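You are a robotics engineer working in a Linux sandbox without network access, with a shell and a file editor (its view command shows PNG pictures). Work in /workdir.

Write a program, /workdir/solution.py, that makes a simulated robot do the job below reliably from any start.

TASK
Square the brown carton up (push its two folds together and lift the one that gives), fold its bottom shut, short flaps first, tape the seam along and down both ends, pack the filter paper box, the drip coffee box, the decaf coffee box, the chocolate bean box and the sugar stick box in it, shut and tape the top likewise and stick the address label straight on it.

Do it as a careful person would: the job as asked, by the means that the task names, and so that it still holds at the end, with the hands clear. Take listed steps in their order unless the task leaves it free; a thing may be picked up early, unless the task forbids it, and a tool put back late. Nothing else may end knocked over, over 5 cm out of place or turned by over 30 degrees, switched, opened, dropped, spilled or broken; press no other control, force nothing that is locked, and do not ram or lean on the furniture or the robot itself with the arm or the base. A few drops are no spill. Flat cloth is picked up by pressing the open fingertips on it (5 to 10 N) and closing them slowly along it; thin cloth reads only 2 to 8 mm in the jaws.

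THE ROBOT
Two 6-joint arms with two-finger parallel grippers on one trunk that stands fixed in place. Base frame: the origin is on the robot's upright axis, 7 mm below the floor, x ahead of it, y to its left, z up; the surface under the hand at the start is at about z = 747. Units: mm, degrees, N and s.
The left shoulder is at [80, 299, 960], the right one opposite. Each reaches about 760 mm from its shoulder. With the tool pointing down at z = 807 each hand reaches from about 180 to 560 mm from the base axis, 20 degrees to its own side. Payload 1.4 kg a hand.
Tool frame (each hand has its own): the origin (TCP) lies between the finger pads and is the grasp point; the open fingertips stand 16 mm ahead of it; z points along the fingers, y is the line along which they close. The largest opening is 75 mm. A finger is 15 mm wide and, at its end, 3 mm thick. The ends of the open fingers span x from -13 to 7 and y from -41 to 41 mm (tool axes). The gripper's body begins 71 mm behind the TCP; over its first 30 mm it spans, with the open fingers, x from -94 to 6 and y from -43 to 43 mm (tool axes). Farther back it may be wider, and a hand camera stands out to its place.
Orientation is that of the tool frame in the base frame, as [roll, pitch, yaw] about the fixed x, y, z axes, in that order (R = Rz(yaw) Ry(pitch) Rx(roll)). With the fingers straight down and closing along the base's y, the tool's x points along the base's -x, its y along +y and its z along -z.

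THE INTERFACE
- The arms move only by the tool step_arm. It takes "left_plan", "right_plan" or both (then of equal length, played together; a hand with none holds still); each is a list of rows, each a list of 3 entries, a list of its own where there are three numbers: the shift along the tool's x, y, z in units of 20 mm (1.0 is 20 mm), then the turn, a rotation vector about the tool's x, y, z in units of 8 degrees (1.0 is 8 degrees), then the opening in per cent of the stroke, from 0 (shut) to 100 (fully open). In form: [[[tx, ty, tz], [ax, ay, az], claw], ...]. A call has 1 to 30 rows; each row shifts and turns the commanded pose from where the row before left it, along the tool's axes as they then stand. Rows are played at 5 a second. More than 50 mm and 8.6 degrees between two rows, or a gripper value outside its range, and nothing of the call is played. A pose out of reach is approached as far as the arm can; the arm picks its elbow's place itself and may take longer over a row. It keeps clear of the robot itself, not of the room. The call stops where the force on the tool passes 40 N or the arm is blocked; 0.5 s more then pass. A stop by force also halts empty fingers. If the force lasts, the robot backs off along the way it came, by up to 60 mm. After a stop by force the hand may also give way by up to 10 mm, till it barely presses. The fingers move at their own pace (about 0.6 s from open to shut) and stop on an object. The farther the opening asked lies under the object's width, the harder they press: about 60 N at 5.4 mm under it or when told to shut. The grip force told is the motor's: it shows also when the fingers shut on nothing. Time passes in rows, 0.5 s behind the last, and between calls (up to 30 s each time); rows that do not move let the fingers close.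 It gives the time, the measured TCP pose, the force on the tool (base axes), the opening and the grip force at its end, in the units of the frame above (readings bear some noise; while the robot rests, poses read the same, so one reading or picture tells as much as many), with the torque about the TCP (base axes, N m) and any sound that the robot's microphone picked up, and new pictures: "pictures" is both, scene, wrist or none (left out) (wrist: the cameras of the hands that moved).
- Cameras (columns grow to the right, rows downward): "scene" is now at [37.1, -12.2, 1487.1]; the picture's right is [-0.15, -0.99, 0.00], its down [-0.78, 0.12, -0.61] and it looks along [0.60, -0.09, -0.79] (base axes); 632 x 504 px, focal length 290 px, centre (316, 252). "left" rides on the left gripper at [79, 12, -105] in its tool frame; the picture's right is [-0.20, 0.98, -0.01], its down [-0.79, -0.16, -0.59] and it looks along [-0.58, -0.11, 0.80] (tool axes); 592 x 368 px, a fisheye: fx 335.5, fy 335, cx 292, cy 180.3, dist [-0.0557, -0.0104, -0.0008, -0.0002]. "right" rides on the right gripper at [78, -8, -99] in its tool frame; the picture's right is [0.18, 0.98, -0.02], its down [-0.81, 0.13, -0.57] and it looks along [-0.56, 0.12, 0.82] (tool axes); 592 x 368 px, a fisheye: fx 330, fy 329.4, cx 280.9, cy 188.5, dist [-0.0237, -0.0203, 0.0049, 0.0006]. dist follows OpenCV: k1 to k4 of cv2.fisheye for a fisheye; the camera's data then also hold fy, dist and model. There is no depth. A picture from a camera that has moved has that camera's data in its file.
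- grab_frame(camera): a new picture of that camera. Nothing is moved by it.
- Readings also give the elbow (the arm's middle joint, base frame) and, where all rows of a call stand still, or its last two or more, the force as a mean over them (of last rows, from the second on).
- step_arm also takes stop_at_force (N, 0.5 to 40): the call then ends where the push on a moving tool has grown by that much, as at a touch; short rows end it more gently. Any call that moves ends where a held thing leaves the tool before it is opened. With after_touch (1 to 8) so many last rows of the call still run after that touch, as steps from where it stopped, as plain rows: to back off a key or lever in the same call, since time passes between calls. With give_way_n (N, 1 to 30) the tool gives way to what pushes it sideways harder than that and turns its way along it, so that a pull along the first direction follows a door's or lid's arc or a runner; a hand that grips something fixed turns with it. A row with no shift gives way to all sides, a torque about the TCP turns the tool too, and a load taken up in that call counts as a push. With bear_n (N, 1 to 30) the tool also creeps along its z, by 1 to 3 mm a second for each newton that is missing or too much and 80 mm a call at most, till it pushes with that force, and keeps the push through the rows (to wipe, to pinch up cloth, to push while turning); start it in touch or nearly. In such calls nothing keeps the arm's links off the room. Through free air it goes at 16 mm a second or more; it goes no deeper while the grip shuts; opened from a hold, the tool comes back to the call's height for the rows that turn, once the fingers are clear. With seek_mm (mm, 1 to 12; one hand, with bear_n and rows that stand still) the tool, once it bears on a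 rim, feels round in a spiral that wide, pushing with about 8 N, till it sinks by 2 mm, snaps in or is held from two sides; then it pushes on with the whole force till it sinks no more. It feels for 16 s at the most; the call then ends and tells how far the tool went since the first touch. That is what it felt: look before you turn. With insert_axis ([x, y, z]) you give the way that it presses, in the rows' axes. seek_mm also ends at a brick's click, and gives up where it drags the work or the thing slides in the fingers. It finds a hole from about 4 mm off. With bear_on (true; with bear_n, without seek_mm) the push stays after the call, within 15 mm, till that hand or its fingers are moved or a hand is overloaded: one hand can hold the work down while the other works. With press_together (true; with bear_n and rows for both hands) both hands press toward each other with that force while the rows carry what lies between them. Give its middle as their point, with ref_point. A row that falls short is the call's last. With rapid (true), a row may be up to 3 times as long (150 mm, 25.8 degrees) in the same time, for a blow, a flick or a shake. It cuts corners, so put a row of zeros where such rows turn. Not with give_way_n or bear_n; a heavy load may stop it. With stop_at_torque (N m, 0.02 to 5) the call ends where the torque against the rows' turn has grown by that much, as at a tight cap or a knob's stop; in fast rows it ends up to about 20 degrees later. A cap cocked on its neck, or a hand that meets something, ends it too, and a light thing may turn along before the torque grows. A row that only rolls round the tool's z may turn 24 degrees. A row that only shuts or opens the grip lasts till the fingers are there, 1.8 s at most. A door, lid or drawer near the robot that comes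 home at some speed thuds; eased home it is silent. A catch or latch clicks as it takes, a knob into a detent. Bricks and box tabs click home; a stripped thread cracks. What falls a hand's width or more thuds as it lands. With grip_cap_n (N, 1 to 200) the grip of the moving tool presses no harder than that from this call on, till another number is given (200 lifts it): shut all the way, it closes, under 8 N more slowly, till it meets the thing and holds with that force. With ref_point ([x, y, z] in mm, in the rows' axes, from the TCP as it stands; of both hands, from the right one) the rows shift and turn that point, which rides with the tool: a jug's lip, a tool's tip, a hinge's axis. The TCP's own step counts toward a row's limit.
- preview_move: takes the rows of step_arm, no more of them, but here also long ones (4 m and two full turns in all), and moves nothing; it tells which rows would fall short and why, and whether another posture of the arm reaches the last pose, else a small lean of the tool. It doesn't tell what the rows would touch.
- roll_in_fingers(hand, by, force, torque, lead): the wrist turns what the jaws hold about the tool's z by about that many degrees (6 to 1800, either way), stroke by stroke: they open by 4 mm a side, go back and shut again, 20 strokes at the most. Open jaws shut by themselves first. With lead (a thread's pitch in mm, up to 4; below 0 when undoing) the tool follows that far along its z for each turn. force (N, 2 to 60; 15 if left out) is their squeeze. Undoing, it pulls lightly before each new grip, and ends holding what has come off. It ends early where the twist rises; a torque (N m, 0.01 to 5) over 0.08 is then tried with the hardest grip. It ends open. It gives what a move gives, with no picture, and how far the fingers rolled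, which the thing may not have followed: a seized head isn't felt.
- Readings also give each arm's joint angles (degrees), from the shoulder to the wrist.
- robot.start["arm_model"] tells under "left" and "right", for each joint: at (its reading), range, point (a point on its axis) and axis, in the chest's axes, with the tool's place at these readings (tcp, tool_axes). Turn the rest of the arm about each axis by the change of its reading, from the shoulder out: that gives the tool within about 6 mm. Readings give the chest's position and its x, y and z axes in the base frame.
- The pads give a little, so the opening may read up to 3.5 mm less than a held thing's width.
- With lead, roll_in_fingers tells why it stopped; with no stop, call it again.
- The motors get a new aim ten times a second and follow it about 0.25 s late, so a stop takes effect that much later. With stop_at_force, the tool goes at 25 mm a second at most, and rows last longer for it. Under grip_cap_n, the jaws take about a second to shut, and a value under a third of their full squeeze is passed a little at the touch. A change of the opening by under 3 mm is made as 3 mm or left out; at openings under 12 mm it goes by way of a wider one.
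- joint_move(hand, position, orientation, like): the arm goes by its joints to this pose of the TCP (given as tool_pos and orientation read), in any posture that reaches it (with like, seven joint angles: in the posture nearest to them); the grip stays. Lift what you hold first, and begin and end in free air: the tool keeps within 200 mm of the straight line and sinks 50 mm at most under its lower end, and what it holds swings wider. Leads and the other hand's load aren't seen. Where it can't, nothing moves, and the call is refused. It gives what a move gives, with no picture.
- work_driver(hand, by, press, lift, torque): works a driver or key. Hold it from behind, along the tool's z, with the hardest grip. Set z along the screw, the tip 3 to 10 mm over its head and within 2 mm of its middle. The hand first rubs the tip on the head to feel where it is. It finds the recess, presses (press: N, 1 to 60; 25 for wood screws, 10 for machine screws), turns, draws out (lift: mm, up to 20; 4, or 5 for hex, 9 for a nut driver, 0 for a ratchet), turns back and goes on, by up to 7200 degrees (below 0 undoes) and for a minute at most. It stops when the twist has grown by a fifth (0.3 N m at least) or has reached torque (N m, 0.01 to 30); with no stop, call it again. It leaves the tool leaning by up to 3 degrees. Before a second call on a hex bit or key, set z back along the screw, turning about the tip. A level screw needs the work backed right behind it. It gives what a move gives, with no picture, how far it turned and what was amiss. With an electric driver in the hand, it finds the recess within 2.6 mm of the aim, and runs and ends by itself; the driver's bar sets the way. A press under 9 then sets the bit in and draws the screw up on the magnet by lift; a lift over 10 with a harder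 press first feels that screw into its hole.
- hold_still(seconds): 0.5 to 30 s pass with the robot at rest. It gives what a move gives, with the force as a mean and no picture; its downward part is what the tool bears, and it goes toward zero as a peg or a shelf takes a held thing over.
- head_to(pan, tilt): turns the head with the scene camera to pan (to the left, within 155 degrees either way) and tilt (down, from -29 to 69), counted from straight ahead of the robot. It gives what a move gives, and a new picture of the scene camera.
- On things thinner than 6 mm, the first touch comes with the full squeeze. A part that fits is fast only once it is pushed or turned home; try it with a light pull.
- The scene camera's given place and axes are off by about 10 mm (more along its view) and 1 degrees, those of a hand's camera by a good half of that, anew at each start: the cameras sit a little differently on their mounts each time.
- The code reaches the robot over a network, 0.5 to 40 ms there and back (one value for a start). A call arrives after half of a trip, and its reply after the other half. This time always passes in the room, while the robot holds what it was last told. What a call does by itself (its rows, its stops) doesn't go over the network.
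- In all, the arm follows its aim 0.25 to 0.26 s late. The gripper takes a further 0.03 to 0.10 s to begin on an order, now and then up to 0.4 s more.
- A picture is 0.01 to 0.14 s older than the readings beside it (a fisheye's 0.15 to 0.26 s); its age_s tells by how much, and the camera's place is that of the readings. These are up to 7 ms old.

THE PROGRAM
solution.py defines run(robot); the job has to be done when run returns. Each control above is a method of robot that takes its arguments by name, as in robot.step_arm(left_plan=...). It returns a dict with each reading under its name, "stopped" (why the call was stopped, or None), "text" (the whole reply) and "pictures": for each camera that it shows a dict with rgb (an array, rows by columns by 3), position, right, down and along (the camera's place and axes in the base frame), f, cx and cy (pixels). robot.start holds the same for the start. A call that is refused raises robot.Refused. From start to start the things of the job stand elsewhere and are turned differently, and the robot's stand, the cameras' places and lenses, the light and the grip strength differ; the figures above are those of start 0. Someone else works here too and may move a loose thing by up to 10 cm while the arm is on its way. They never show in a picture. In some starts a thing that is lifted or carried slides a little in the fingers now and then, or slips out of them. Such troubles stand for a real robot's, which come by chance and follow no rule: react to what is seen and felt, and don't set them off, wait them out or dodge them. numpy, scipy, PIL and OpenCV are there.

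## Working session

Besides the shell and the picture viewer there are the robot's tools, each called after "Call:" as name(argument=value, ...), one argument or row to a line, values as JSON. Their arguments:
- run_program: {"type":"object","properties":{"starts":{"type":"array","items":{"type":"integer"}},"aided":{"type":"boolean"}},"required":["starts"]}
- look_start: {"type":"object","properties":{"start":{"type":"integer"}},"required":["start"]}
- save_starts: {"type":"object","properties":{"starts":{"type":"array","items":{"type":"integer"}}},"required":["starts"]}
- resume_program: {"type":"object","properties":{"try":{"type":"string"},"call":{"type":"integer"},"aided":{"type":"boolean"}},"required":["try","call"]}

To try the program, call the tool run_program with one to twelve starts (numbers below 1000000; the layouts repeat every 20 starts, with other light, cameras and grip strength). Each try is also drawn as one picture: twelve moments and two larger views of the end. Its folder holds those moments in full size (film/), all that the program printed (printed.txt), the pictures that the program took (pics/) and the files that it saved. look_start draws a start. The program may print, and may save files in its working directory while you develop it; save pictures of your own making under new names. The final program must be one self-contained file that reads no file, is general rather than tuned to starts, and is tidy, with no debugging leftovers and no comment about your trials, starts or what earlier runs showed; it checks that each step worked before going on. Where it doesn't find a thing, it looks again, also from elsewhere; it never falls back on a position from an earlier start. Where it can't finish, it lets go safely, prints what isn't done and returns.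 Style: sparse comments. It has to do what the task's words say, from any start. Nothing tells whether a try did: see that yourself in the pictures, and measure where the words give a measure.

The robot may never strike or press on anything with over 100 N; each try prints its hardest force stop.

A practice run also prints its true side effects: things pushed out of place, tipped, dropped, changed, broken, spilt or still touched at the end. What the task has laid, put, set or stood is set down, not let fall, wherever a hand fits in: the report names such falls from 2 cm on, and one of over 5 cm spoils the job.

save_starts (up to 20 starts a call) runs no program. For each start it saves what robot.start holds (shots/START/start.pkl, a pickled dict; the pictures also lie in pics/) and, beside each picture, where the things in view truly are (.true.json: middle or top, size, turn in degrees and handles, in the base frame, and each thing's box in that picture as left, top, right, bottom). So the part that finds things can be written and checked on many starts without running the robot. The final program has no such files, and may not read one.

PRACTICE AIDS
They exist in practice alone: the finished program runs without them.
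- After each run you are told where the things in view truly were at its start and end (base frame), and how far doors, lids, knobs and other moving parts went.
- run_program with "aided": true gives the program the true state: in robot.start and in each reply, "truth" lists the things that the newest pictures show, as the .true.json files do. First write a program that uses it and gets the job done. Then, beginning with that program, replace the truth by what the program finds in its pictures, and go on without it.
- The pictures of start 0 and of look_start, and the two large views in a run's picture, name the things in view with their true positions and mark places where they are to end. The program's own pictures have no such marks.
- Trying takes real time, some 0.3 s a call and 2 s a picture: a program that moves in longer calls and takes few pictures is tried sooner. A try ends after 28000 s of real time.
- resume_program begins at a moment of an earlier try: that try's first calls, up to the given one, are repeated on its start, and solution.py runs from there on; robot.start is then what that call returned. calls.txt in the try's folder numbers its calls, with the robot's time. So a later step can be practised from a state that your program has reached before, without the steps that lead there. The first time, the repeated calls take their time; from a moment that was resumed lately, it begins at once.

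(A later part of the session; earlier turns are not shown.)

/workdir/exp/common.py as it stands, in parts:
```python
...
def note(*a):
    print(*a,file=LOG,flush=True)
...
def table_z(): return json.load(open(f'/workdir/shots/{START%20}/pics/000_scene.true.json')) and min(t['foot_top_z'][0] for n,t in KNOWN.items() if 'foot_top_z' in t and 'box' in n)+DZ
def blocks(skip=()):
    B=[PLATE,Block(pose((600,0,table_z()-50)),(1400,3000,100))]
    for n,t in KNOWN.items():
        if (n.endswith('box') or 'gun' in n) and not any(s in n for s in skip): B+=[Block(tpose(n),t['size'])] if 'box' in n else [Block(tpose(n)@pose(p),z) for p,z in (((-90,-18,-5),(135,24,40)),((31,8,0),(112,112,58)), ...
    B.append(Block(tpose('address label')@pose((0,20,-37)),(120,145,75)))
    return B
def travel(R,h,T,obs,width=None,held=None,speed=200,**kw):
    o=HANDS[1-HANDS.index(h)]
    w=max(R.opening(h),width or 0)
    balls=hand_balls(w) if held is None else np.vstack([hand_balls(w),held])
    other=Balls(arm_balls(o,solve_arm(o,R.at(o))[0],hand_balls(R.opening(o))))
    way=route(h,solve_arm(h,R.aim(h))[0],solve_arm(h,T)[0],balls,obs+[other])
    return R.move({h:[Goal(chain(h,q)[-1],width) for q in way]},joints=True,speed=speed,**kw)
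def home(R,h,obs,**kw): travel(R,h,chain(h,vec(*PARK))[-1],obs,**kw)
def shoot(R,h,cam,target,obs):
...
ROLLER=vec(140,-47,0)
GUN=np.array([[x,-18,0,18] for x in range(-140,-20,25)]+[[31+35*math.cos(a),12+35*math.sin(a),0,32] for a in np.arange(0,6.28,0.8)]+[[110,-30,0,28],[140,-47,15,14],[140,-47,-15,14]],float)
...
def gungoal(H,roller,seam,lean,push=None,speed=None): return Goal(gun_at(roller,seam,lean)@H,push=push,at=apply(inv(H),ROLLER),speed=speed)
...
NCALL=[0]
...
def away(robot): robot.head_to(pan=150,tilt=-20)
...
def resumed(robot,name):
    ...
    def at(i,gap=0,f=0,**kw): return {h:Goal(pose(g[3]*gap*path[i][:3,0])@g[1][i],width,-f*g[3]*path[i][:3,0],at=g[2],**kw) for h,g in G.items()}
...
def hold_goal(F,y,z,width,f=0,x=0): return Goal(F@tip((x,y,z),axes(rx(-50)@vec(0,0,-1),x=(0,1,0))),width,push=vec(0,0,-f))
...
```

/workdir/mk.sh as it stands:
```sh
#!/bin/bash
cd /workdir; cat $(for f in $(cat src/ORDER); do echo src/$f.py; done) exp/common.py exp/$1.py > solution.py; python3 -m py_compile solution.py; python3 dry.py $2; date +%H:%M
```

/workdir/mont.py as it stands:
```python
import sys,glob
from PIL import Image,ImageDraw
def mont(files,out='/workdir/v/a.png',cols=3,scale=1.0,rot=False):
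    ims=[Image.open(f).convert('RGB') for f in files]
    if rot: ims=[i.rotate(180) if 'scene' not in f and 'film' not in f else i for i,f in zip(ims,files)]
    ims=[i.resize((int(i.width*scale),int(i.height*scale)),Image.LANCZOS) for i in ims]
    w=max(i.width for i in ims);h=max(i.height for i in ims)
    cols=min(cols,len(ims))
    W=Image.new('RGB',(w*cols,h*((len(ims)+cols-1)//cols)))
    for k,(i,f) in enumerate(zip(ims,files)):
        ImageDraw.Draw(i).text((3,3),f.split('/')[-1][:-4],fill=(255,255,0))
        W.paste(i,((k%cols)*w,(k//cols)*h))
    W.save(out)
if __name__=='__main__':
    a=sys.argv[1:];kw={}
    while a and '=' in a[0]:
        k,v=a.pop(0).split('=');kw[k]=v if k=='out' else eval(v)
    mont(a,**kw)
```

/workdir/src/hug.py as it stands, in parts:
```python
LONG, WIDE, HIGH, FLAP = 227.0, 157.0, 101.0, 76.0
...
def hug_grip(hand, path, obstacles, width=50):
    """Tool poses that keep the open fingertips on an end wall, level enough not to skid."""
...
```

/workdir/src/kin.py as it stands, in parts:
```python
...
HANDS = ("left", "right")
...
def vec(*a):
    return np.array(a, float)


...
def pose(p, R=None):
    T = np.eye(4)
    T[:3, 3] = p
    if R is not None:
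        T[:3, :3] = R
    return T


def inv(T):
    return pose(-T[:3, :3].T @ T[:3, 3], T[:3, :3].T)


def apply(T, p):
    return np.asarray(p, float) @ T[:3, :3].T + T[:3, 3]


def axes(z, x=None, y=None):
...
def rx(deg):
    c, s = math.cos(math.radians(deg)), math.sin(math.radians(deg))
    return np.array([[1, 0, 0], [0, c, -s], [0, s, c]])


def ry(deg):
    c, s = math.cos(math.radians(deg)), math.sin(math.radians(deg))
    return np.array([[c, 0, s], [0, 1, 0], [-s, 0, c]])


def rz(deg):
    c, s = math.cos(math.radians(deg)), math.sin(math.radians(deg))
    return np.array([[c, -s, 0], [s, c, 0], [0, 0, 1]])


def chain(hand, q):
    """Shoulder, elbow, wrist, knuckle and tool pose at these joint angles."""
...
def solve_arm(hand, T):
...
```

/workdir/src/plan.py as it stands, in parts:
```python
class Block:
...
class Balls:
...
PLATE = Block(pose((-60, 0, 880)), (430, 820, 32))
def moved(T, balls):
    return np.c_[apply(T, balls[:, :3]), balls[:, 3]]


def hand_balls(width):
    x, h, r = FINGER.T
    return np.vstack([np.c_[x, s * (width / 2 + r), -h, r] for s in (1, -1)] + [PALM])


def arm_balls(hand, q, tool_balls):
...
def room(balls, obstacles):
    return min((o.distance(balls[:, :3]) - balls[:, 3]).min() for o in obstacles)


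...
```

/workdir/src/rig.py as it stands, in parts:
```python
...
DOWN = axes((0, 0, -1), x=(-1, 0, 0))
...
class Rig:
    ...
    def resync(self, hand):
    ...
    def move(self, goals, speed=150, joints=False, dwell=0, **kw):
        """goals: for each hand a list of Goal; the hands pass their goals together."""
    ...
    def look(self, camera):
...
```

```bash
cd /workdir && ./L 1 110; python3 mont.py cols=4 scale=0.65 $(ls runs/043_start0/pics/*_left.png | tail -12)
```

```text
runs/043_start0
  !call 118  heard: rip
up [   0. -126.  -14.] [ 1. -3. -5.] -0.48 C[373 -64 873] y-67 t90 bbf=89 bw=92 fbf=90 lbf=93 ltf=1 lw=
  !call 119  heard: rip, rip
top [ -2. -70.   9.] [-1. -1.  0.] -0.33 C[373 -64 873] y-67 t90 bbf=90 bw=92 fbf=90 ftf=1 lbf=93 ltf
left off t=295 l[372 131 971] e[0 3 -1] F[1 0 0] o39  C[373 -64 873] y-67 t90 bbf=90 bw=92 fbf=90 ftf=1 lbf=93
  !call 123  heard: rip
y-20 [ -3. -22.   9.] [-0. -2. -0.] -0.33 C[374 -64 873] y-67 t90 bbf=90 bw=92 fbf=90 lbf=93 ltf=1 lw=
  !call 125  heard: rip
y30 [-2. 30. 10.] [-0. -1.  2.] -0.39 C[374 -64 873] y-67 t90 bbf=90 bw=92 fbf=90 lbf=93 ltf=1 lw=
  !call 127  heard: rip
y70 [-3. 70. 10.] [-0. -1.  2.] -0.42 C[373 -64 873] y-67 t90 bbf=90 bw=92 fbf=90 ftf=1 lbf=93 ltf
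  !call 129  heard: rip
y100 [-3. 99. 10.] [-1. -2.  1.] -0.34 C[373 -64 873] y-67 t90 bbf=90 bw=92 fbf=90 ftf=1 lbf=93 ltf
edge [ -2. 122.  -5.] [-0. -2. -5.] 0.27 C[374 -66 873] y-66 t90 bbf=90 bw=92 fbf=90 lbf=93 ltf=1 lw=
CK g3 043_start0 call 132
corner [ -4. 117.   4.] [-0. -1. -4.] 0.28 C[374 -67 873] y-66 t90 bbf=90 bw=92 fbf=90 lbf=93 ltf=1 lw=
down [ -5. 119. -40.] [ 0. -0. -4.] 0.25 C[375 -69 873] y-66 t90 bbf=90 bw=92 fbf=90 lbf=93 ltf=1 lw=
CK g4 043_start0 call 136
cut40 [ -1. 117. -44.] [ 1.  1. -4.] 0.28 C[376 -70 873] y-66 t90 bbf=90 bw=92 fbf=90 lbf=93 ltf=1 lw=
cut25 [ -1. 123. -45.] [ 2.  2. -4.] 0.21 C[376 -71 873] y-66 t90 bbf=90 bw=92 fbf=90 lbf=93 ltf=1 lw=
  !call 141  heard: snap
cut10 [  4. 132. -42.] [ 1.  0. -4.] 0.17 C[376 -72 873] y-66 t90 bbf=90 bw=92 fbf=90 lbf=93 ltf=1 lw=
off [ -0. 175. -44.] [-2. -2. -5.] 0.12 C[376 -72 873] y-66 t90 bbf=90 bw=92 fbf=90 lbf=93 ltf=1 lw=
```

View /workdir/v/a.png

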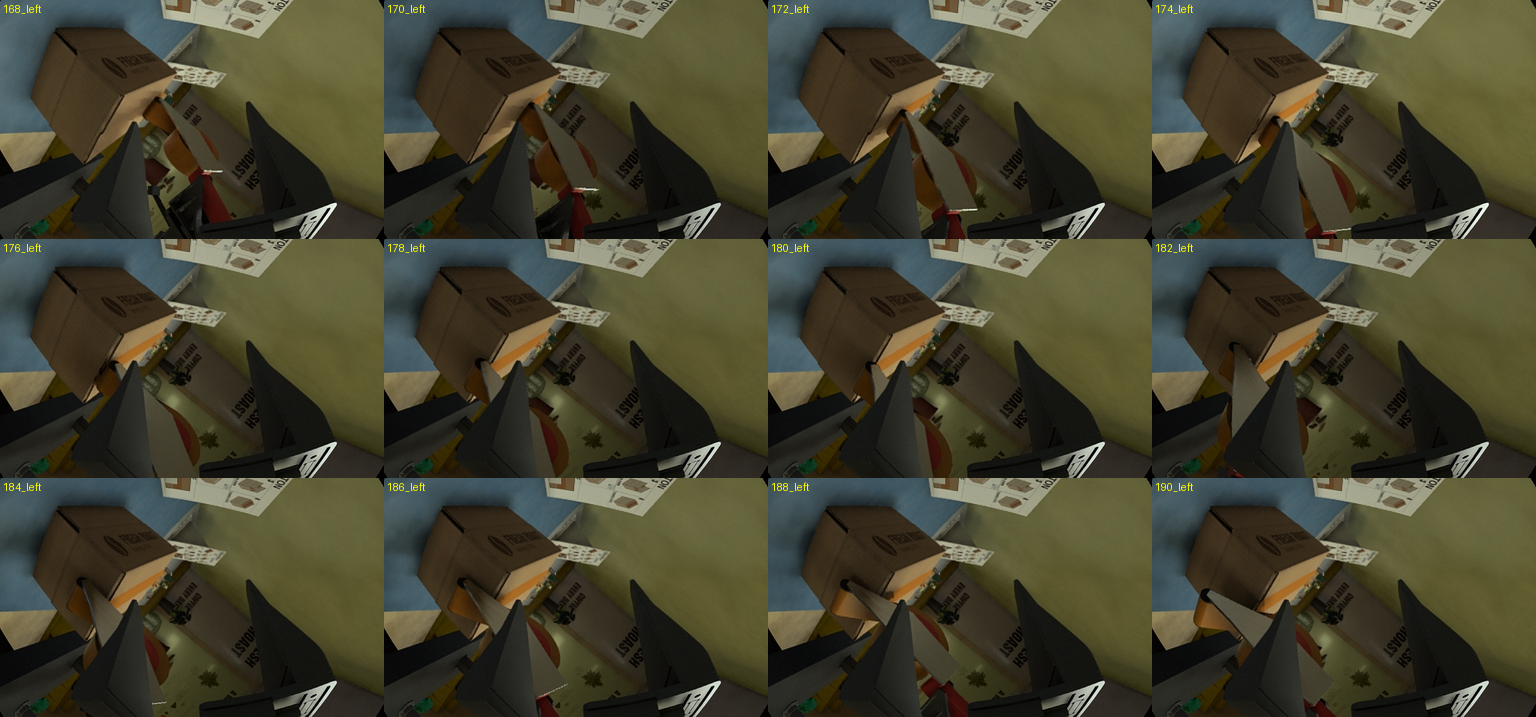

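```bash
cd /workdir && python3 - <<'E'
from PIL import Image, ImageEnhance
ims=[ImageEnhance.Brightness(Image.open(f'runs/043_start0/pics/{n}_left.png').crop((20,30,300,280))).enhance(2).rotate(180).resize((560,500),Image.LANCZOS) for n in (178,182,190)]
W=Image.new('RGB',(1680,500))
for i,m in enumerate(ims): W.paste(m,(560*i,0))
W.save('v/a.png')
E
```

```text
(no output)
```

View /workdir/v/a.png

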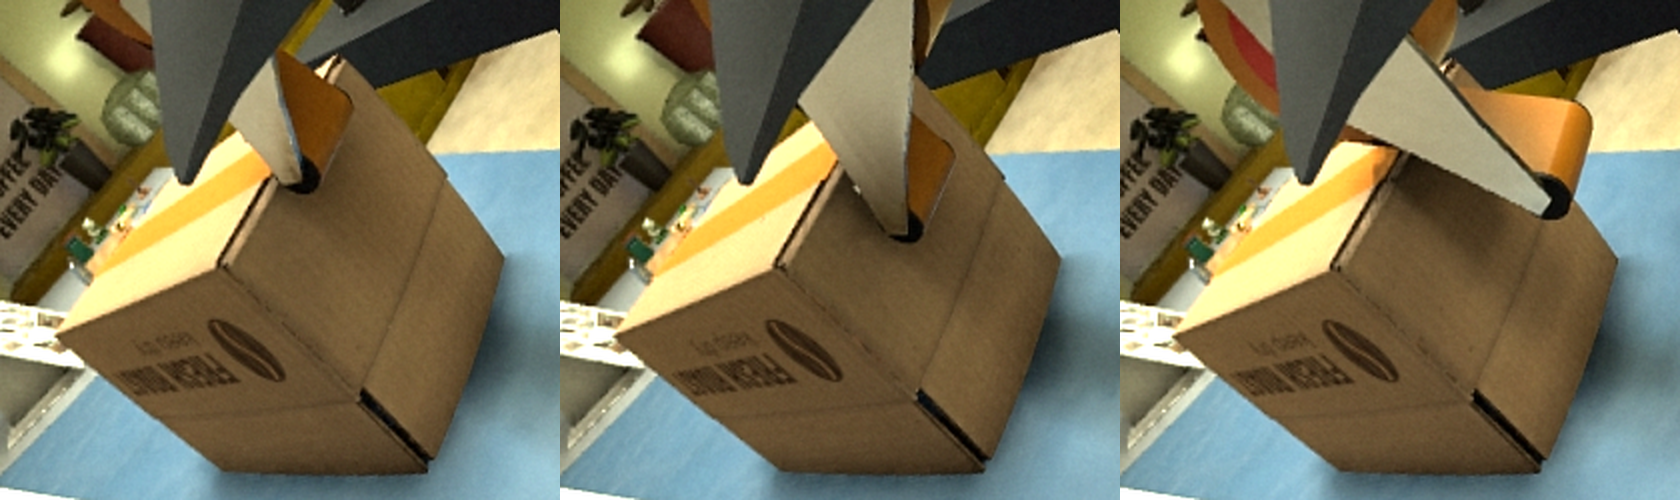

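```bash
cd /workdir && cat > exp/e25.py <<'E'
def run(robot):
    R,x=resumed(robot,'g2');z0=table_z();H=x['H'];F=x['F'];seam=23-90
    body=Block(F@pose((0,0,-90)),(WIDE,LONG,179))
    def gun(y,z,lean,push=(0,0,0),x=0,**kw): return gungoal(H,apply(F,(x,y,z)),seam,lean,F[:3,:3]@push,**kw)
    def do(tag,*G,**kw):
        R.move({'right':list(G)},speed=40,dwell=3,**kw);T=inv(F)@R.at('right')@inv(H);note(tag,apply(T,ROLLER).round(),round(math.degrees(math.atan2(-T[1,0],-T[2,0]))),(R.last['right_force']@F[:3,:3]).round(1)[1:],(R.last['right_wrist_torque']@F[:3,0]).round(2))
    do('up',gun(-125,-45,5),gun(-125,-45,5,(0,3,0)),gun(-125,-15,5,(0,3,0)))
    do('top',gun(-125,0,10,(0,2,0)),gun(-120,9,25,(0,1,-2)),gun(-108,10,40,(0,0,-5)),gun(-70,10,40,(0,0,-6)))
    R.move({'left':[hold_goal(F,40,4,40),hold_goal(F,70,40,40),hold_goal(F,160,40,40)]},speed=60)
    home(R,'left',blocks(['gun'])+[body])
    for l in (30,24,18,12,0,-12): do('lean',gun(-70,10,l,(0,0,-6)))
    do('again',gun(-70,10,40,(0,0,-6)),gun(-40,10,40,(0,0,-6)))
    for z in (25,40,55,70,90): do('lift',gun(-40,z,40))
    for f in (0,1,2,3,4): do('f%g'%f,gun(-15,10,40,(0,0,-f)),gun(-5,10,40,(0,0,-f)))
    do('neg',gun(-5,10,0,(0,0,-6)))
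    do('neg',gun(30,10,0,(0,0,-6)))
    do('neg',gun(30,10,-25,(0,0,-6)))
    do('neg',gun(65,10,-25,(0,0,-6)))
    do('side',gun(65,10,40,(0,0,-6)),gun(65,10,40,(0,0,0)),gun(65,18,40,x=15),gun(65,10,40,(0,0,-6),x=15),gun(95,10,40,(0,0,-6),x=15))
    do('off',gun(95,10,40),gun(60,90,40))
    travel(R,'right',pose((0,-100,150))@x['P']@H,blocks(['gun'])+[body],held=moved(inv(H),GUN),speed=150)
    shoot(R,'left',apply(F,(-60,30,190)),apply(F,(0,0,0)),blocks(['gun'])+[body]);R.look('scene')
    away(robot)
E
./mk.sh e25 | tail -3; grep skip /tmp/dry_start0/log.txt
```

```text
off [  9.  56. 127.] 38 [-0.7  0.1] -0.0
dry ok
02:21
```

Call:
resume_program(
  try="041_start0",
  call=117,
  aided=true,
)

```text
start 0: the program ran to its end; ended at 372 s after 33 calls; force stops 0; side effects: mo gun is still touched; picture: runs/044_start0/film.png
truly, at the start (base frame, mm): brown carton middle [436.0, 54.0, 748.0], turned -94.0 degrees; filter paper box middle [618.0, 102.0, 761.0], turned 123.0 degrees; brown carton inside top [392.0, 57.0, 825.0], turned -94.0 degrees; drip coffee box middle [556.0, 224.0, 767.0], turned -10.0 degrees; decaf coffee box middle [620.0, 367.0, 767.0], turned 90.0 degrees; chocolate bean box middle [439.0, 298.0, 764.0], turned 178.0 degrees; sugar stick box middle [324.0, 360.0, 762.0], turned 8.0 degrees; address label middle [374.0, -428.0, 822.0], turned -94.0 degrees; brown carton back bottom flap middle [338.0, -90.0, 758.0], turned to 0.0 degrees (shut 90.0, open 0.0); brown carton front bottom flap middle [348.0, 60.0, 748.0], turned to 0.0 degrees (shut 90.0, open 0.0); brown carton back wall middle [427.0, -95.0, 758.0], turned to 178.0 degrees (shut 90.0, open 0.0); brown carton left bottom flap middle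 [354.0, 95.0, 755.0], turned to 0.0 degrees (shut 90.0, open 0.0); brown carton left wall middle [439.0, 89.0, 755.0], turned to 2.0 degrees (shut 90.0, open 0.0); brown carton back top flap middle [516.0, -101.0, 758.0], turned to 0.0 degrees (shut 90.0, open 0.0); brown carton front top flap middle [525.0, 49.0, 748.0], turned to 0.0 degrees (shut 90.0, open 0.0); brown carton left top flap middle [523.0, 84.0, 755.0], turned to 0.0 degrees (shut 90.0, open 0.0)
truly, at the end (base frame, mm): brown carton middle [376.0, -63.0, 873.0], turned -66.0 degrees; filter paper box middle [623.0, 99.0, 761.0], turned 122.0 degrees; brown carton inside top [446.0, -32.0, 918.0], turned -66.0 degrees; drip coffee box middle [556.0, 224.0, 767.0], turned -10.0 degrees; sugar stick box middle [324.0, 360.0, 762.0], turned 8.0 degrees; address label middle [374.0, -428.0, 822.0], turned -94.0 degrees; red tape gun middle [288.0, -336.0, 925.0], turned -80.0 degrees; brown carton left bottom flap middle [417.0, 32.0, 918.0], turned to 93.0 degrees (shut 90.0, open 0.0); brown carton back bottom flap middle [484.0, -22.0, 924.0], turned to 90.0 degrees (shut 90.0, open 0.0); brown carton front bottom flap middle [411.0, -48.0, 924.0], turned to 90.4 degrees (shut 90.0, open 0.0); brown carton right bottom flap middle [478.0, -102.0, 918.0], turned to 92.7 degrees (shut 90.0, open 0.0); brown carton left wall middle [403.0, 68.0, 873.0], turned to 87.8 degrees (shut 90.0, open 0.0); brown carton back wall middle [519.0, -7.0, 873.0], turned to 92.2 degrees (shut 90.0, open 0.0); brown carton right wall middle [492.0, -138.0, 873.0], turned to 87.8 degrees (shut 90.0, open 0.0); brown carton front top flap middle [376.0, -63.0, 784.0], turned to 0.8 degrees (shut 90.0, open 0.0);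 label feeder middle [407.0, -430.0, 784.0], turned -94.0 degrees
truly, parts that move: brown carton back bottom flap turns from 90 (shut) to 0 (open) degrees: 0 at the start, 0 to 90 on the way, 90 at the end; brown carton front bottom flap turns from 90 (shut) to 0 (open) degrees: 0 at the start, 0 to 90.4 on the way, 90.4 at the end; brown carton back wall turns from 90 (shut) to 0 (open) degrees: 178 at the start, 92.2 to 178 on the way, 92.2 at the end; brown carton left bottom flap turns from 90 (shut) to 0 (open) degrees: 0 at the start, 0 to 93 on the way, 93 at the end; brown carton left wall turns from 90 (shut) to 0 (open) degrees: 2 at the start, 2 to 87.8 on the way, 87.8 at the end; brown carton back top flap turns from 90 (shut) to 0 (open) degrees: 0 at the start, 0 to 2 on the way, 2 at the end; brown carton front top flap turns from 90 (shut) to 0 (open) degrees: 0 at the start, 0 to 0.9 on the way, 0.8 at the end; brown carton left top flap turns from 90 (shut) to 0 (open) degrees: 0 at the start, 0 to 1.1 on the way, 1.1 at the end
```

```bash
cd /workdir && ./L 1 110; python3 mont.py cols=2 scale=1.2 $(ls runs/044_start0/pics/*_left.png | tail -1)
```

```text
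runs/044_start0
  !call 118  heard: rip
up [   0. -126.  -14.] 5 [-3.3 -5. ] -0.48
  !call 119  heard: rip, rip
top [ -2. -72.   9.] 40 [-1.2  0.4] -0.37
  !call 122  heard: rip
lean [ -1. -72.   8.] 30 [0.  0.1] -0.22
lean [ -1. -70.   8.] 24 [0.7 0.7] -0.11
lean [ -2. -69.   8.] 18 [0.5 1.4] -0.07
lean [ -2. -70.   7.] 12 [0.  1.1] 0.06
lean [ -3. -71.   7.] 0 [-0.7  0.2] 0.1
lean [ -0. -71.   6.] -12 [-0.   1.3] 0.29
  !call 128  heard: rip
again [ -1. -41.   9.] 40 [-1.8  0.5] -0.37
lift [  1. -38.  25.] 40 [-0.  -5.1] 0.26
lift [  2. -36.  41.] 39 [-0.1 -4.9] 0.26
lift [  2. -36.  56.] 39 [-1.  -4.6] 0.27
lift [  1. -37.  70.] 39 [ 0.3 -4.7] 0.27
lift [  2. -36.  92.] 39 [-0.7 -4.8] 0.23
f0 [-0. -2. 11.] 40 [-1.  -3.7] 0.26
f1 [ 1. -2. 11.] 39 [-0.7 -2.5] 0.06
f2 [ 0. -3. 11.] 40 [-1.3 -2. ] 0.05
  !call 137  heard: rip
f3 [-0. -3. 10.] 40 [-1.3 -0.7] -0.07
f4 [-1. -4. 10.] 40 [-1.1 -1.9] -0.11
neg [-1. -7.  7.] 1 [0.1 0.8] 0.14
  !call 140  heard: rip
neg [-1. 27.  7.] 1 [-0.5  1.1] 0.16
neg [-2. 30.  6.] -25 [-0.1  1.7] 0.44
  !call 142  heard: rip
neg [-1. 67.  6.] -25 [-1.1  1. ] 0.5
  !call 143  heard: rip
  !call 144  heard: rip
side [14. 93. 10.] 40 [-1.7  0.4] -0.33
  !call 145  heard: rip
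off [ 1. 63. 89.] 40 [ 0.2 -5. ] 0.32
  !call 146  heard: snap
```

View /workdir/v/a.png

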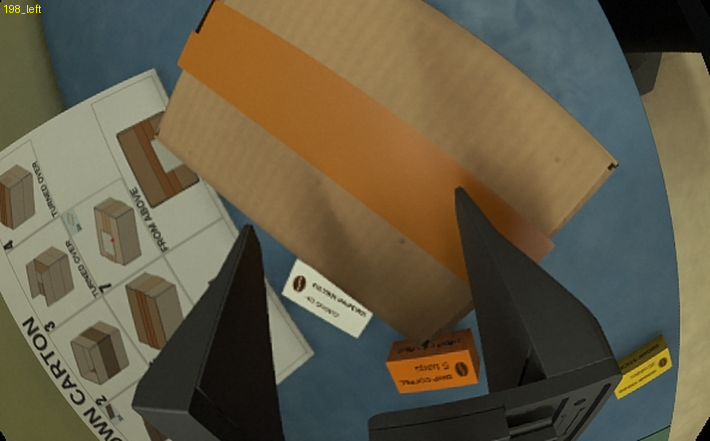

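```bash
cd /workdir && tail -4 runs/044_start0/calls.txt && cat >> exp/common.py <<'E'
def attach(robot,name,n,hands=HANDS):
    R,x=resumed(robot,name);NCALL[0]=n
    for h in hands: R.resync(h)
    return R,x
E
cat > exp/e26.py <<'E'
def run(robot):
    R,x=attach(robot,'g2',149,['left']);z0=table_z();H=x['H'];F=x['F'];seam=23-90
    body=Block(F@pose((0,0,-90)),(WIDE,LONG+60,179))
    for c,t in (((-60,260,0),(0,115,-20)),((-170,160,20),(0,115,-20))): shoot(R,'left',apply(F,c),apply(F,t),blocks(['gun'])+[body])
    away(robot)
E
./mk.sh e26 | tail -3; grep skip /tmp/dry_start0/log.txt
```

```text
147 369.1 s step_arm
148 369.1 s grab_frame
149 369.1 s grab_frame
150 371.9 s head_to
skip view [283.2 185.9 922. ]
dry ok
02:24
skip view [283.2 185.9 922. ]
```

```bash
cd /workdir && sed -i 's/(-170,160,20)/(-130,200,90)/' exp/e26.py && ./mk.sh e26 | tail -3
```

```text
skip view [283.2 185.9 922. ]
dry ok
02:24
```

Call:
resume_program(
  try="044_start0",
  call=149,
  aided=true,
)

```text
start 0: the program ran to its end; ended at 377 s after 4 calls; force stops 0; side effects: mo gun is still touched; picture: runs/045_start0/film.png
truly, at the start (base frame, mm): brown carton middle [436.0, 54.0, 748.0], turned -94.0 degrees; filter paper box middle [618.0, 102.0, 761.0], turned 123.0 degrees; brown carton inside top [392.0, 57.0, 825.0], turned -94.0 degrees; drip coffee box middle [556.0, 224.0, 767.0], turned -10.0 degrees; decaf coffee box middle [620.0, 367.0, 767.0], turned 90.0 degrees; chocolate bean box middle [439.0, 298.0, 764.0], turned 178.0 degrees; sugar stick box middle [324.0, 360.0, 762.0], turned 8.0 degrees; address label middle [374.0, -428.0, 822.0], turned -94.0 degrees; brown carton back bottom flap middle [338.0, -90.0, 758.0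], turned to 0.0 degrees (shut 90.0, open 0.0); brown carton front bottom flap middle [348.0, 60.0, 748.0], turned to 0.0 degrees (shut 90.0, open 0.0); brown carton back wall middle [427.0, -95.0, 758.0], turned to 178.0 degrees (shut 90.0, open 0.0); brown carton left bottom flap middle [354.0, 95.0, 755.0], turned to 0.0 degrees (shut 90.0, open 0.0); brown carton left wall middle [439.0, 89.0, 755.0], turned to 2.0 degrees (shut 90.0, open 0.0); brown carton back top flap middle [516.0, -101.0, 758.0], turned to 0.0 degrees (shut 90.0, open 0.0); brown carton front top flap middle [525.0, 49.0, 748.0], turned to 0.0 degrees (shut 90.0, open 0.0); brown carton left top flap middle [523.0, 84.0, 755.0], turned to 0.0 degrees (shut 90.0, open 0.0)
truly, at the end (base frame, mm): brown carton middle [376.0, -63.0, 873.0], turned -66.0 degrees; filter paper box middle [623.0, 99.0, 761.0], turned 122.0 degrees; brown carton inside top [446.0, -32.0, 918.0], turned -66.0 degrees; drip coffee box middle [556.0, 224.0, 767.0], turned -10.0 degrees; decaf coffee box middle [620.0, 367.0, 767.0], turned 90.0 degrees; chocolate bean box middle [439.0, 298.0, 764.0], turned 178.0 degrees; sugar stick box middle [324.0, 360.0, 762.0], turned 8.0 degrees; address label middle [374.0, -428.0, 822.0], turned -94.0 degrees; red tape gun middle [287.0, -337.0, 921.0], turned -80.0 degrees; brown carton left wall middle [403.0, 68.0, 873.0], turned to 87.8 degrees (shut 90.0, open 0.0); brown carton left bottom flap middle [417.0, 32.0, 918.0], turned to 93.0 degrees (shut 90.0, open 0.0); brown carton front bottom flap middle [411.0, -48.0, 924.0], turned to 90.4 degrees (shut 90.0, open 0.0); brown carton left top flap middle [403.0, 67.0, 788.0], turned to 1.1 degrees (shut 90.0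, open 0.0); brown carton back bottom flap middle [484.0, -22.0, 924.0], turned to 90.0 degrees (shut 90.0, open 0.0); brown carton back wall middle [519.0, -7.0, 873.0], turned to 92.2 degrees (shut 90.0, open 0.0); brown carton front top flap middle [376.0, -63.0, 784.0], turned to 0.8 degrees (shut 90.0, open 0.0)
truly, parts that move: brown carton back bottom flap turns from 90 (shut) to 0 (open) degrees: 0 at the start, 0 to 90 on the way, 90 at the end; brown carton front bottom flap turns from 90 (shut) to 0 (open) degrees: 0 at the start, 0 to 90.4 on the way, 90.4 at the end; brown carton back wall turns from 90 (shut) to 0 (open) degrees: 178 at the start, 92.2 to 178 on the way, 92.2 at the end; brown carton left bottom flap turns from 90 (shut) to 0 (open) degrees: 0 at the start, 0 to 93 on the way, 93 at the end; brown carton left wall turns from 90 (shut) to 0 (open) degrees: 2 at the start, 2 to 87.8 on the way, 87.8 at the end; brown carton back top flap turns from 90 (shut) to 0 (open) degrees: 0 at the start, 0 to 2 on the way, 2 at the end; brown carton front top flap turns from 90 (shut) to 0 (open) degrees: 0 at the start, 0 to 0.9 on the way, 0.8 at the end; brown carton left top flap turns from 90 (shut) to 0 (open) degrees: 0 at the start, 0 to 1.1 on the way, 1.1 at the end
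```

```bash
cd /workdir && ./L 1 110; python3 mont.py cols=2 scale=1.2 $(ls runs/045_start0/pics/*_left.png | tail -2)
```

```text
runs/045_start0
skip view [283.2 185.9 922. ]
```

View /workdir/v/a.png

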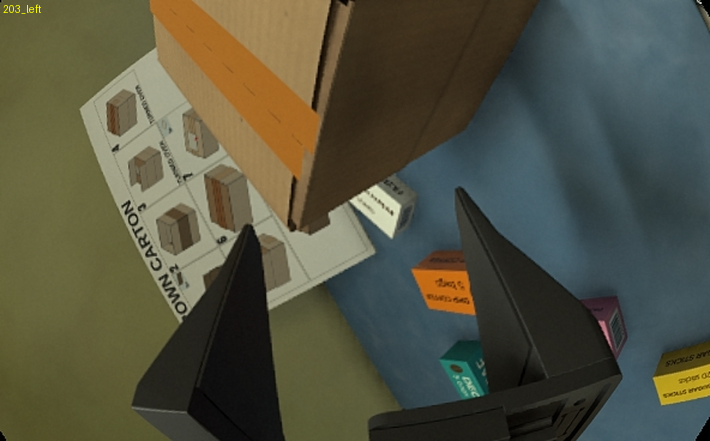

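```bash
cd /workdir && cat > an6.py <<'E'
from dev import *
import sys
ROLLER=vec(140,-47,0)
GUN=np.array([[x,-18,0,18] for x in range(-140,-20,25)]+[[31+35*math.cos(a),12+35*math.sin(a),0,32] for a in np.arange(0,6.28,0.8)]+[[110,-30,0,28],[140,-47,15,14],[140,-47,-15,14]],float)
MAST=Block(pose((-20,0,1200)),(80,80,700))
def gun_at(roller,seam,lean): return pose(roller,rz(seam)@ry(90-lean)@rx(90))@pose(-ROLLER)
HB=hand_balls(22)
def one(G,H):
    q,k=solve_arm('right',G@H)
    if k<-5: return k,None
    B=np.vstack([moved(G,GUN),arm_balls('right',q,HB)])
    sh,el=chain('right',q)[:2]
    own=Balls(np.array([np.r_[sh+k*(el-sh),45] for k in np.linspace(-0.1,1,7)]))
    return min(k,room(B,[PLATE,MAST])/2,room(B[:len(GUN)+len(HB)],[own])/2),B
def right(x,y,seam,H,top):
    c=vec(x,y,top);d=rz(seam)[:,0];m=99
    for s,z,leans in ((125,-5,(-10,0,12)),(-125,-45,(50,65,80)),(125,-45,(-10,0,12)),(100,10,(10,25,40)),(-122,5,(35,50,65))):
        m=min(m,max(one(gun_at(c+s*d+(0,0,z),seam,l),H)[0] for l in leans))
        if m<0: break
    return m
LB=hand_balls(0)
def left(x,y,seam,H,top):
    c=vec(x,y,top);d=rz(seam)[:,0];F=pose(c,rz(seam+90));best=(-99,)
    for lean in (50,65,80):
        S=[one(gun_at(c+s*d+(0,0,z),seam,l),H) for s,z,l in ((-125,-45,lean),(-122,5,lean-10))]
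        if min(k for k,_ in S)<4: continue
        O=Balls(np.vstack([B for _,B in S]))
        for p in ((55,-60,0),(55,30,0),(0,-70,0)):
          for az in range(0,200,30):
            for tilt in (20,40,60):
              for spin in (0,90,180,270):
                T=pose(apply(F,p),rz(az)@ry(tilt)@rz(spin)@DOWN)@pose((0,0,-16))
                q,k=solve_arm('left',T)
                if k<5: continue
                B=arm_balls('left',q,LB)
                if (B[8:16,2]-B[8:16,3]).min()<top+3 or B[len(LB)-1,2]<top+29: continue
                best=max(best,(round(room(B,[O])),lean,p,az,tilt,spin))
    return best
if __name__=='__main__':
  for rev,ths,seams in ((180,(-10,10,30),range(-90,-20,10)),(0,(10,30,50),range(-40,60,10))):
   for th in ths:
    H=pose((-45,-18,0),ry(-th)@rz(rev)@DOWN)
    print('rev',rev,'th',th)
    for x in (360,410,460,510):
        row=[]
        for y in (-110,-60,0,60):
            opts=[(min(right(x,y,s,H,top) for top in (922,846)),s) for s in seams]
            opts=sorted([o for o in opts if o[0]>4])[::-1][:2]
            o=max([(min(2*m,l),m,s,l) for m,s in opts for l in [left(x,y,s,H,922)[0]]] or [(0,0,0,0)])
            row.append('y%4d:%3d@%3d L%3d'%(y,*o[1:]))
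        print('  x',x,*row,flush=True)
E
time python3 an6.py
```

```text
rev 180 th -10
  x 360 y-110:  0@  0 L  0 y -60:  0@  0 L  0 y   0:  0@  0 L  0 y  60:  0@  0 L  0
  x 410 y-110:  0@  0 L  0 y -60:  0@  0 L  0 y   0:  0@  0 L  0 y  60:  0@  0 L  0
  x 460 y-110:  0@  0 L  0 y -60:  0@  0 L  0 y   0:  4@-50 L 23 y  60:  4@-40 L 17
  x 510 y-110:  4@-60 L  9 y -60: 10@-60 L 16 y   0:  9@-70 L 15 y  60: 14@-60 L  8
rev 180 th 10
  x 360 y-110:  8@-80 L-22 y -60:  8@-80 L-16 y   0:  0@  0 L  0 y  60:  0@  0 L  0
  x 410 y-110: 19@-70 L -6 y -60: 17@-80 L  2 y   0:  9@-60 L-13 y  60:  9@-60 L-21
  x 460 y-110: 31@-60 L  9 y -60: 31@-60 L  9 y   0: 25@-50 L 10 y  60: 19@-40 L  1
  x 510 y-110: 36@-60 L  6 y -60: 37@-60 L  5 y   0: 33@-50 L  8 y  60: 32@-40 L 17
rev 180 th 30
  x 360 y-110:  4@-60 L-10 y -60:  4@-60 L-10 y   0:  0@  0 L  0 y  60:  0@  0 L  0
  x 410 y-110:  5@-60 L-10 y -60:  4@-40 L 45 y   0:  4@-40 L 19 y  60:  0@  0 L  0
  x 460 y-110: 23@-60 L-10 y -60: 15@-50 L 11 y   0: 10@-40 L 16 y  60:  9@-30 L 21
  x 510 y-110: 31@-50 L  2 y -60: 28@-50 L -9 y   0: 12@-40 L 17 y  60:  4@-40 L-18
rev 0 th 10
  x 360 y-110:  0@  0 L  0 y -60:  0@  0 L  0 y   0:  0@  0 L  0 y  60:  0@  0 L  0
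  x 410 y-110:  0@  0 L  0 y -60:  0@  0 L  0 y   0:  0@  0 L  0 y  60:  0@  0 L  0
  x 460 y-110:  0@  0 L  0 y -60:  0@  0 L  0 y   0:  0@  0 L  0 y  60:  0@  0 L  0
  x 510 y-110:  0@  0 L  0 y -60:  0@  0 L  0 y   0:  0@  0 L  0 y  60:  0@  0 L  0
rev 0 th 30
  x 360 y-110:  0@  0 L  0 y -60:  0@  0 L  0 y   0:  0@  0 L  0 y  60:  0@  0 L  0
  x 410 y-110:  0@  0 L  0 y -60:  0@  0 L  0 y   0:  0@  0 L  0 y  60:  0@  0 L  0
  x 460 y-110:  0@  0 L  0 y -60:  0@  0 L  0 y   0:  0@  0 L  0 y  60:  0@  0 L  0
  x 510 y-110:  0@  0 L  0 y -60:  0@  0 L  0 y   0:  0@  0 L  0 y  60:  0@  0 L  0
rev 0 th 50
  x 360 y-110:  0@  0 L  0 y -60:  0@  0 L  0 y   0:  0@  0 L  0 y  60:  0@  0 L  0
  x 410 y-110:  0@  0 L  0 y -60:  0@  0 L  0 y   0:  0@  0 L  0 y  60:  0@  0 L  0
  x 460 y-110:  0@  0 L  0 y -60:  0@  0 L  0 y   0:  0@  0 L  0 y  60:  0@  0 L  0
  x 510 y-110:  0@  0 L  0 y -60:  0@  0 L  0 y   0:  0@  0 L  0 y  60:  0@  0 L  0
real	0m4.572s
user	0m4.691s
sys	0m0.032s
```

```bash
cd /workdir && cat > an7.py <<'E'
from an6 import *
from scipy.optimize import differential_evolution
def L(v,x,y,seam,H,top,verbose=False):
    lean,px,py,az,tilt,spin=v
    c=vec(x,y,top);d=rz(seam)[:,0];F=pose(c,rz(seam+90))
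    S=[one(gun_at(c+s*d+(0,0,z),seam,l),H) for s,z,l in ((-125,-40,lean),(-120,8,lean))]
    m=min(k for k,_ in S)
    if m<0: return -100+m
    T=pose(apply(F,(px,py,0)),rz(az)@ry(tilt)@rz(spin)@DOWN)@pose((0,0,-16))
    q,k=solve_arm('left',T)
    B=arm_balls('left',q,LB);O=np.vstack([B for _,B in S])
    body=Block(F@pose((0,0,-100)),(157,227,200))
    parts=(room(B,[Balls(O)]),3*m,3*k,5*room(np.vstack([B[8:16],B[24:]]),[body]))
    if verbose:
        D=cdist(B[:,:3],O[:,:3])-B[:,3:]-O[:,3];i,j=np.unravel_index(D.argmin(),D.shape);return np.round(parts),B[i].round(),O[j].round()
    return min(parts)
if __name__=='__main__':
 for th in (0,15):
  H=pose((-45,-18,0),ry(-th)@rz(180)@DOWN)
  for x,y,seam in ((440,-60,-60),(470,-60,-50),(470,0,-40),(500,-60,-40),(500,0,-30),(500,60,-25)):
    out=[]
    for top in (922,846):
        r=differential_evolution(lambda v:-L(v,x,y,seam,H,top),[(48,100),(-60,65),(-95,80),(-60,180),(0,70),(-180,180)],maxiter=40,popsize=12,seed=0,polish=False)
        out.append('%d %s'%(-r.fun,r.x.round().astype(int)))
        if top==922: det=L(r.x,x,y,seam,H,top,True)
    print(th,x,y,seam,'R',[round(right(x,y,seam,H,t)) for t in (922,846)],*out,det if isinstance(det,float) else det[1:],flush=True)
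E
time python3 an7.py
```

```text
0 440 -60 -60 R [31, 18] 40 [ 77 -60  15 108  34 102] 34 [  56  -34    0  146   32 -148] (array([ 115.,  234., 1147.,   40.]), array([ 126.,  137., 1086.,   34.]))
0 470 -60 -50 R [33, 16] 43 [  76   64   67   97   57 -161] 39 [ 55  63  14 119  30 -44] (array([ 142.,  273., 1074.,   40.]), array([ 223.,  235., 1025.,   18.]))
0 470 0 -40 R [32, 16] 37 [ 76 -58   8 141  42  80] 43 [  54  -57    7  177   37 -158] (array([  98.,  254., 1086.,   40.]), array([ 148.,  191., 1045.,   12.]))
0 500 -60 -40 R [30, 10] 44 [ 72 -54  -2 145  36  63] 36 [  48   52   33   96   48 -170] (array([ 143.,  193., 1121.,   40.]), array([ 212.,  182., 1046.,   18.]))
0 500 0 -30 R [31, 10] 69 [  49   64   41   99   70 -117] 37 [ 48  57 -44 111  63 142] (array([ 240.,  278., 1169.,   38.]), array([ 230.,  156., 1136.,   18.]))
0 500 60 -25 R [32, 14] 59 [  49   63   56  105   69 -160] 48 [ 48  62 -28 101  60 -26] (array([ 230.,  298., 1179.,   38.]), array([ 217.,  192., 1136.,   18.]))
15 440 -60 -60 R [28, 20] 20 [  83  -56   74  157   57 -164] 33 [  55   65   80   90   59 -152] (array([  77.,  276., 1092.,   40.]), array([ 118.,  194., 1068.,   34.]))
15 470 -60 -50 R [31, 27] 40 [  72   65   53  102   67 -161] 50 [  60   63   65   89   67 -163] (array([440.,  97., 972.,  11.]), array([378.,  50., 955.,  28.]))
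15 470 0 -40 R [26, 23] 36 [50 58 78 90 55 -2] 51 [  49   65   68   96   69 -155] (array([ 262.,  284., 1160.,   38.]), array([ 228.,  203., 1132.,   18.]))
15 500 -60 -40 R [40, 35] 56 [  70   62   52   96   69 -171] 64 [  53   65   50   93   68 -158] (array([ 185.,  264., 1125.,   40.]), array([ 214.,  180., 1052.,   18.]))
15 500 0 -30 R [30, 29] 70 [  49   64   41   99   70 -123] 69 [  53   65   29   98   63 -165] (array([ 237.,  277., 1172.,   38.]), array([ 230.,  156., 1136.,   18.]))
15 500 60 -25 R [16, 26] 63 [ 48  64  53 100  67 -12] 67 [  48   64   47  104   69 -161] (array([ 195.,  308., 1121.,   40.]), array([ 215.,  193., 1090.,   18.]))
real	0m50.945s
user	0m51.026s
sys	0m0.052s
```

```bash
cd /workdir && cat > t2.py <<'E'
from an7 import *
H=pose((-50,-18,0),ry(-10)@rz(180)@DOWN)
for seed in (0,1,2):
    r=differential_evolution(lambda v:-L(v,440,-30,-67,H,920),[(48,100),(-60,65),(-95,80),(-60,180),(0,70),(-180,180)],maxiter=60,popsize=14,seed=seed,polish=False)
    print(r.x.round(),L(r.x,440,-30,-67,H,920,True))
E
python3 t2.py
```

```text
[  82.  -60.   78.  152.   57. -166.] (array([ 21.,  21., 112., 109.]), array([  67.,  292., 1092.,   40.]), array([ 148.,  249., 1068.,   34.]))
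[  82.  -60.   80.  153.   56. -164.] (array([ 21.,  21., 113., 113.]), array([  67.,  292., 1092.,   40.]), array([ 148.,  249., 1068.,   34.]))
[  82.  -60.   79.  153.   57. -165.] (array([ 21.,  22., 112., 111.]), array([  67.,  292., 1092.,   40.]), array([ 148.,  249., 1068.,   34.]))
```

```bash
cd /workdir && cat > t2.py <<'E'
from an7 import *
from multiprocessing import Pool
z0=742;TAB=[PLATE,Block(pose((600,0,z0-50)),(1400,3000,100))]
def f(a):
    x,y,yaw=a;seam=yaw-90;s='%d %d yaw%d'%a
    for top in (921,847):
        best=None
        for th in (0,14):
            H=pose((-45,-18,0),ry(-th)@rz(180)@DOWN)
            r=differential_evolution(lambda v:-L(v,x,y,seam,H,top),[(48,100),(-60,65),(-95,80),(60,180),(20,70),(-180,180)],maxiter=30,popsize=10,seed=0,polish=False)
            m=right(x,y,seam,H,top);o=(min(-r.fun,3*m),th,round(m),round(-r.fun),r.x.round().astype(int))
            if best is None or o[0]>best[0]: best=o
        s+=' | th%d R%d L%d %s'%best[1:]
    up=pose((x,y,z0+126.5),rz(yaw)@axes((0,0,-1),x=(0,1,0)));U=pose((x,y,z0+54),rz(yaw)@axes((0,0,1),x=(0,1,0)))
    s+=' hug '+str([round(hug_grip(h,[K,K],TAB)[0]) for K in (up,U) for h in HANDS])
    return s
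with Pool(2) as p:
    for s in p.imap(f,[(x,y,a) for x in (440,470) for y in (-50,0,50) for a in (30,40,50)]): print(s,flush=True)
E
time python3 t2.py
```

```text
440 -50 yaw30 | th0 R31 L39 [  77  -60   14  147   43 -135] | th14 R21 L32 [  54   65   80   90   60 -163] hug [31, 12, 25, 8]
440 -50 yaw40 | th0 R26 L41 [  71  -57   18  159   46 -148] | th0 R16 L44 [ 54 -59  -4 113  24  92] hug [28, -23, 10, -19]
440 -50 yaw50 | th0 R25 L60 [  49   64   52   92   67 -117] | th0 R9 L35 [48 56 23 61 39 11] hug [23, -46, -4, -47]
440 0 yaw30 | th0 R28 L19 [ 71 -58  20 106  38 106] | th0 R19 L22 [  59   59   24  148   27 -102] hug [28, 12, 20, 8]
440 0 yaw40 | th0 R23 L28 [ 76 -45  53 153  32  48] | th0 R19 L37 [  54  -59    7  161   36 -149] hug [26, -3, 16, -5]
440 0 yaw50 | th14 R17 L42 [49 63 76 97 61 -9] | th0 R12 L43 [  48   54   50   96   58 -162] hug [16, -43, -5, -43]
440 50 yaw30 | th0 R25 L4 [ 83  -7  68 149  39  59] | th0 R19 L15 [  49   64   68  101   57 -171] hug [24, 14, 16, 11]
440 50 yaw40 | th0 R21 L30 [  76  -55   41  161   48 -150] | th0 R19 L29 [ 57 -41  19 130  26  85] hug [24, 10, 20, 8]
440 50 yaw50 | th0 R19 L24 [ 66 -54  16 132  40  93] | th0 R12 L32 [  52  -57    9  176   43 -157] hug [15, -38, 1, -38]
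470 -50 yaw30 | th0 R38 L38 [  77  -56   35  152   39 -145] | th0 R19 L30 [  55   59   16  141   27 -108] hug [35, 9, 24, 8]
470 -50 yaw40 | th0 R34 L47 [  75  -58    8  156   47 -147] | th14 R28 L49 [  60   64   59   92   67 -162] hug [34, -31, 17, -33]
470 -50 yaw50 | th0 R30 L55 [  65   62   58   98   68 -161] | th14 R23 L57 [48 65 54 73 68 -1] hug [23, -54, 3, -47]
470 0 yaw30 | th0 R35 L19 [ 75 -52  23 158  47 178] | th0 R19 L25 [ 58  60  30 119  26 -44] hug [32, 12, 20, 8]
470 0 yaw40 | th0 R32 L41 [  76  -55   31  164   46 -154] | th0 R19 L39 [  56  -52  -12  159   36 -134] hug [30, -19, 22, -21]
470 0 yaw50 | th14 R26 L41 [  62   62   77  104   69 -157] | th14 R23 L51 [  50   63   63  103   69 -136] hug [23, -50, 3, -45]
470 50 yaw30 | th0 R32 L13 [ 75 -59  32 127  36  78] | th0 R19 L19 [  58  -59   59  165   35 -170] hug [28, 14, 16, 11]
470 50 yaw40 | th0 R30 L30 [  74  -55   26  154   47 -144] | th0 R19 L29 [ 57 -44   7 126  27  89] hug [27, 5, 21, 4]
470 50 yaw50 | th0 R28 L28 [ 78  63  51 113  57 165] | th0 R19 L39 [ 54 -56  10 138  24  76] hug [22, -46, 8, -46]
real	0m51.847s
user	1m42.266s
sys	0m0.099s
```

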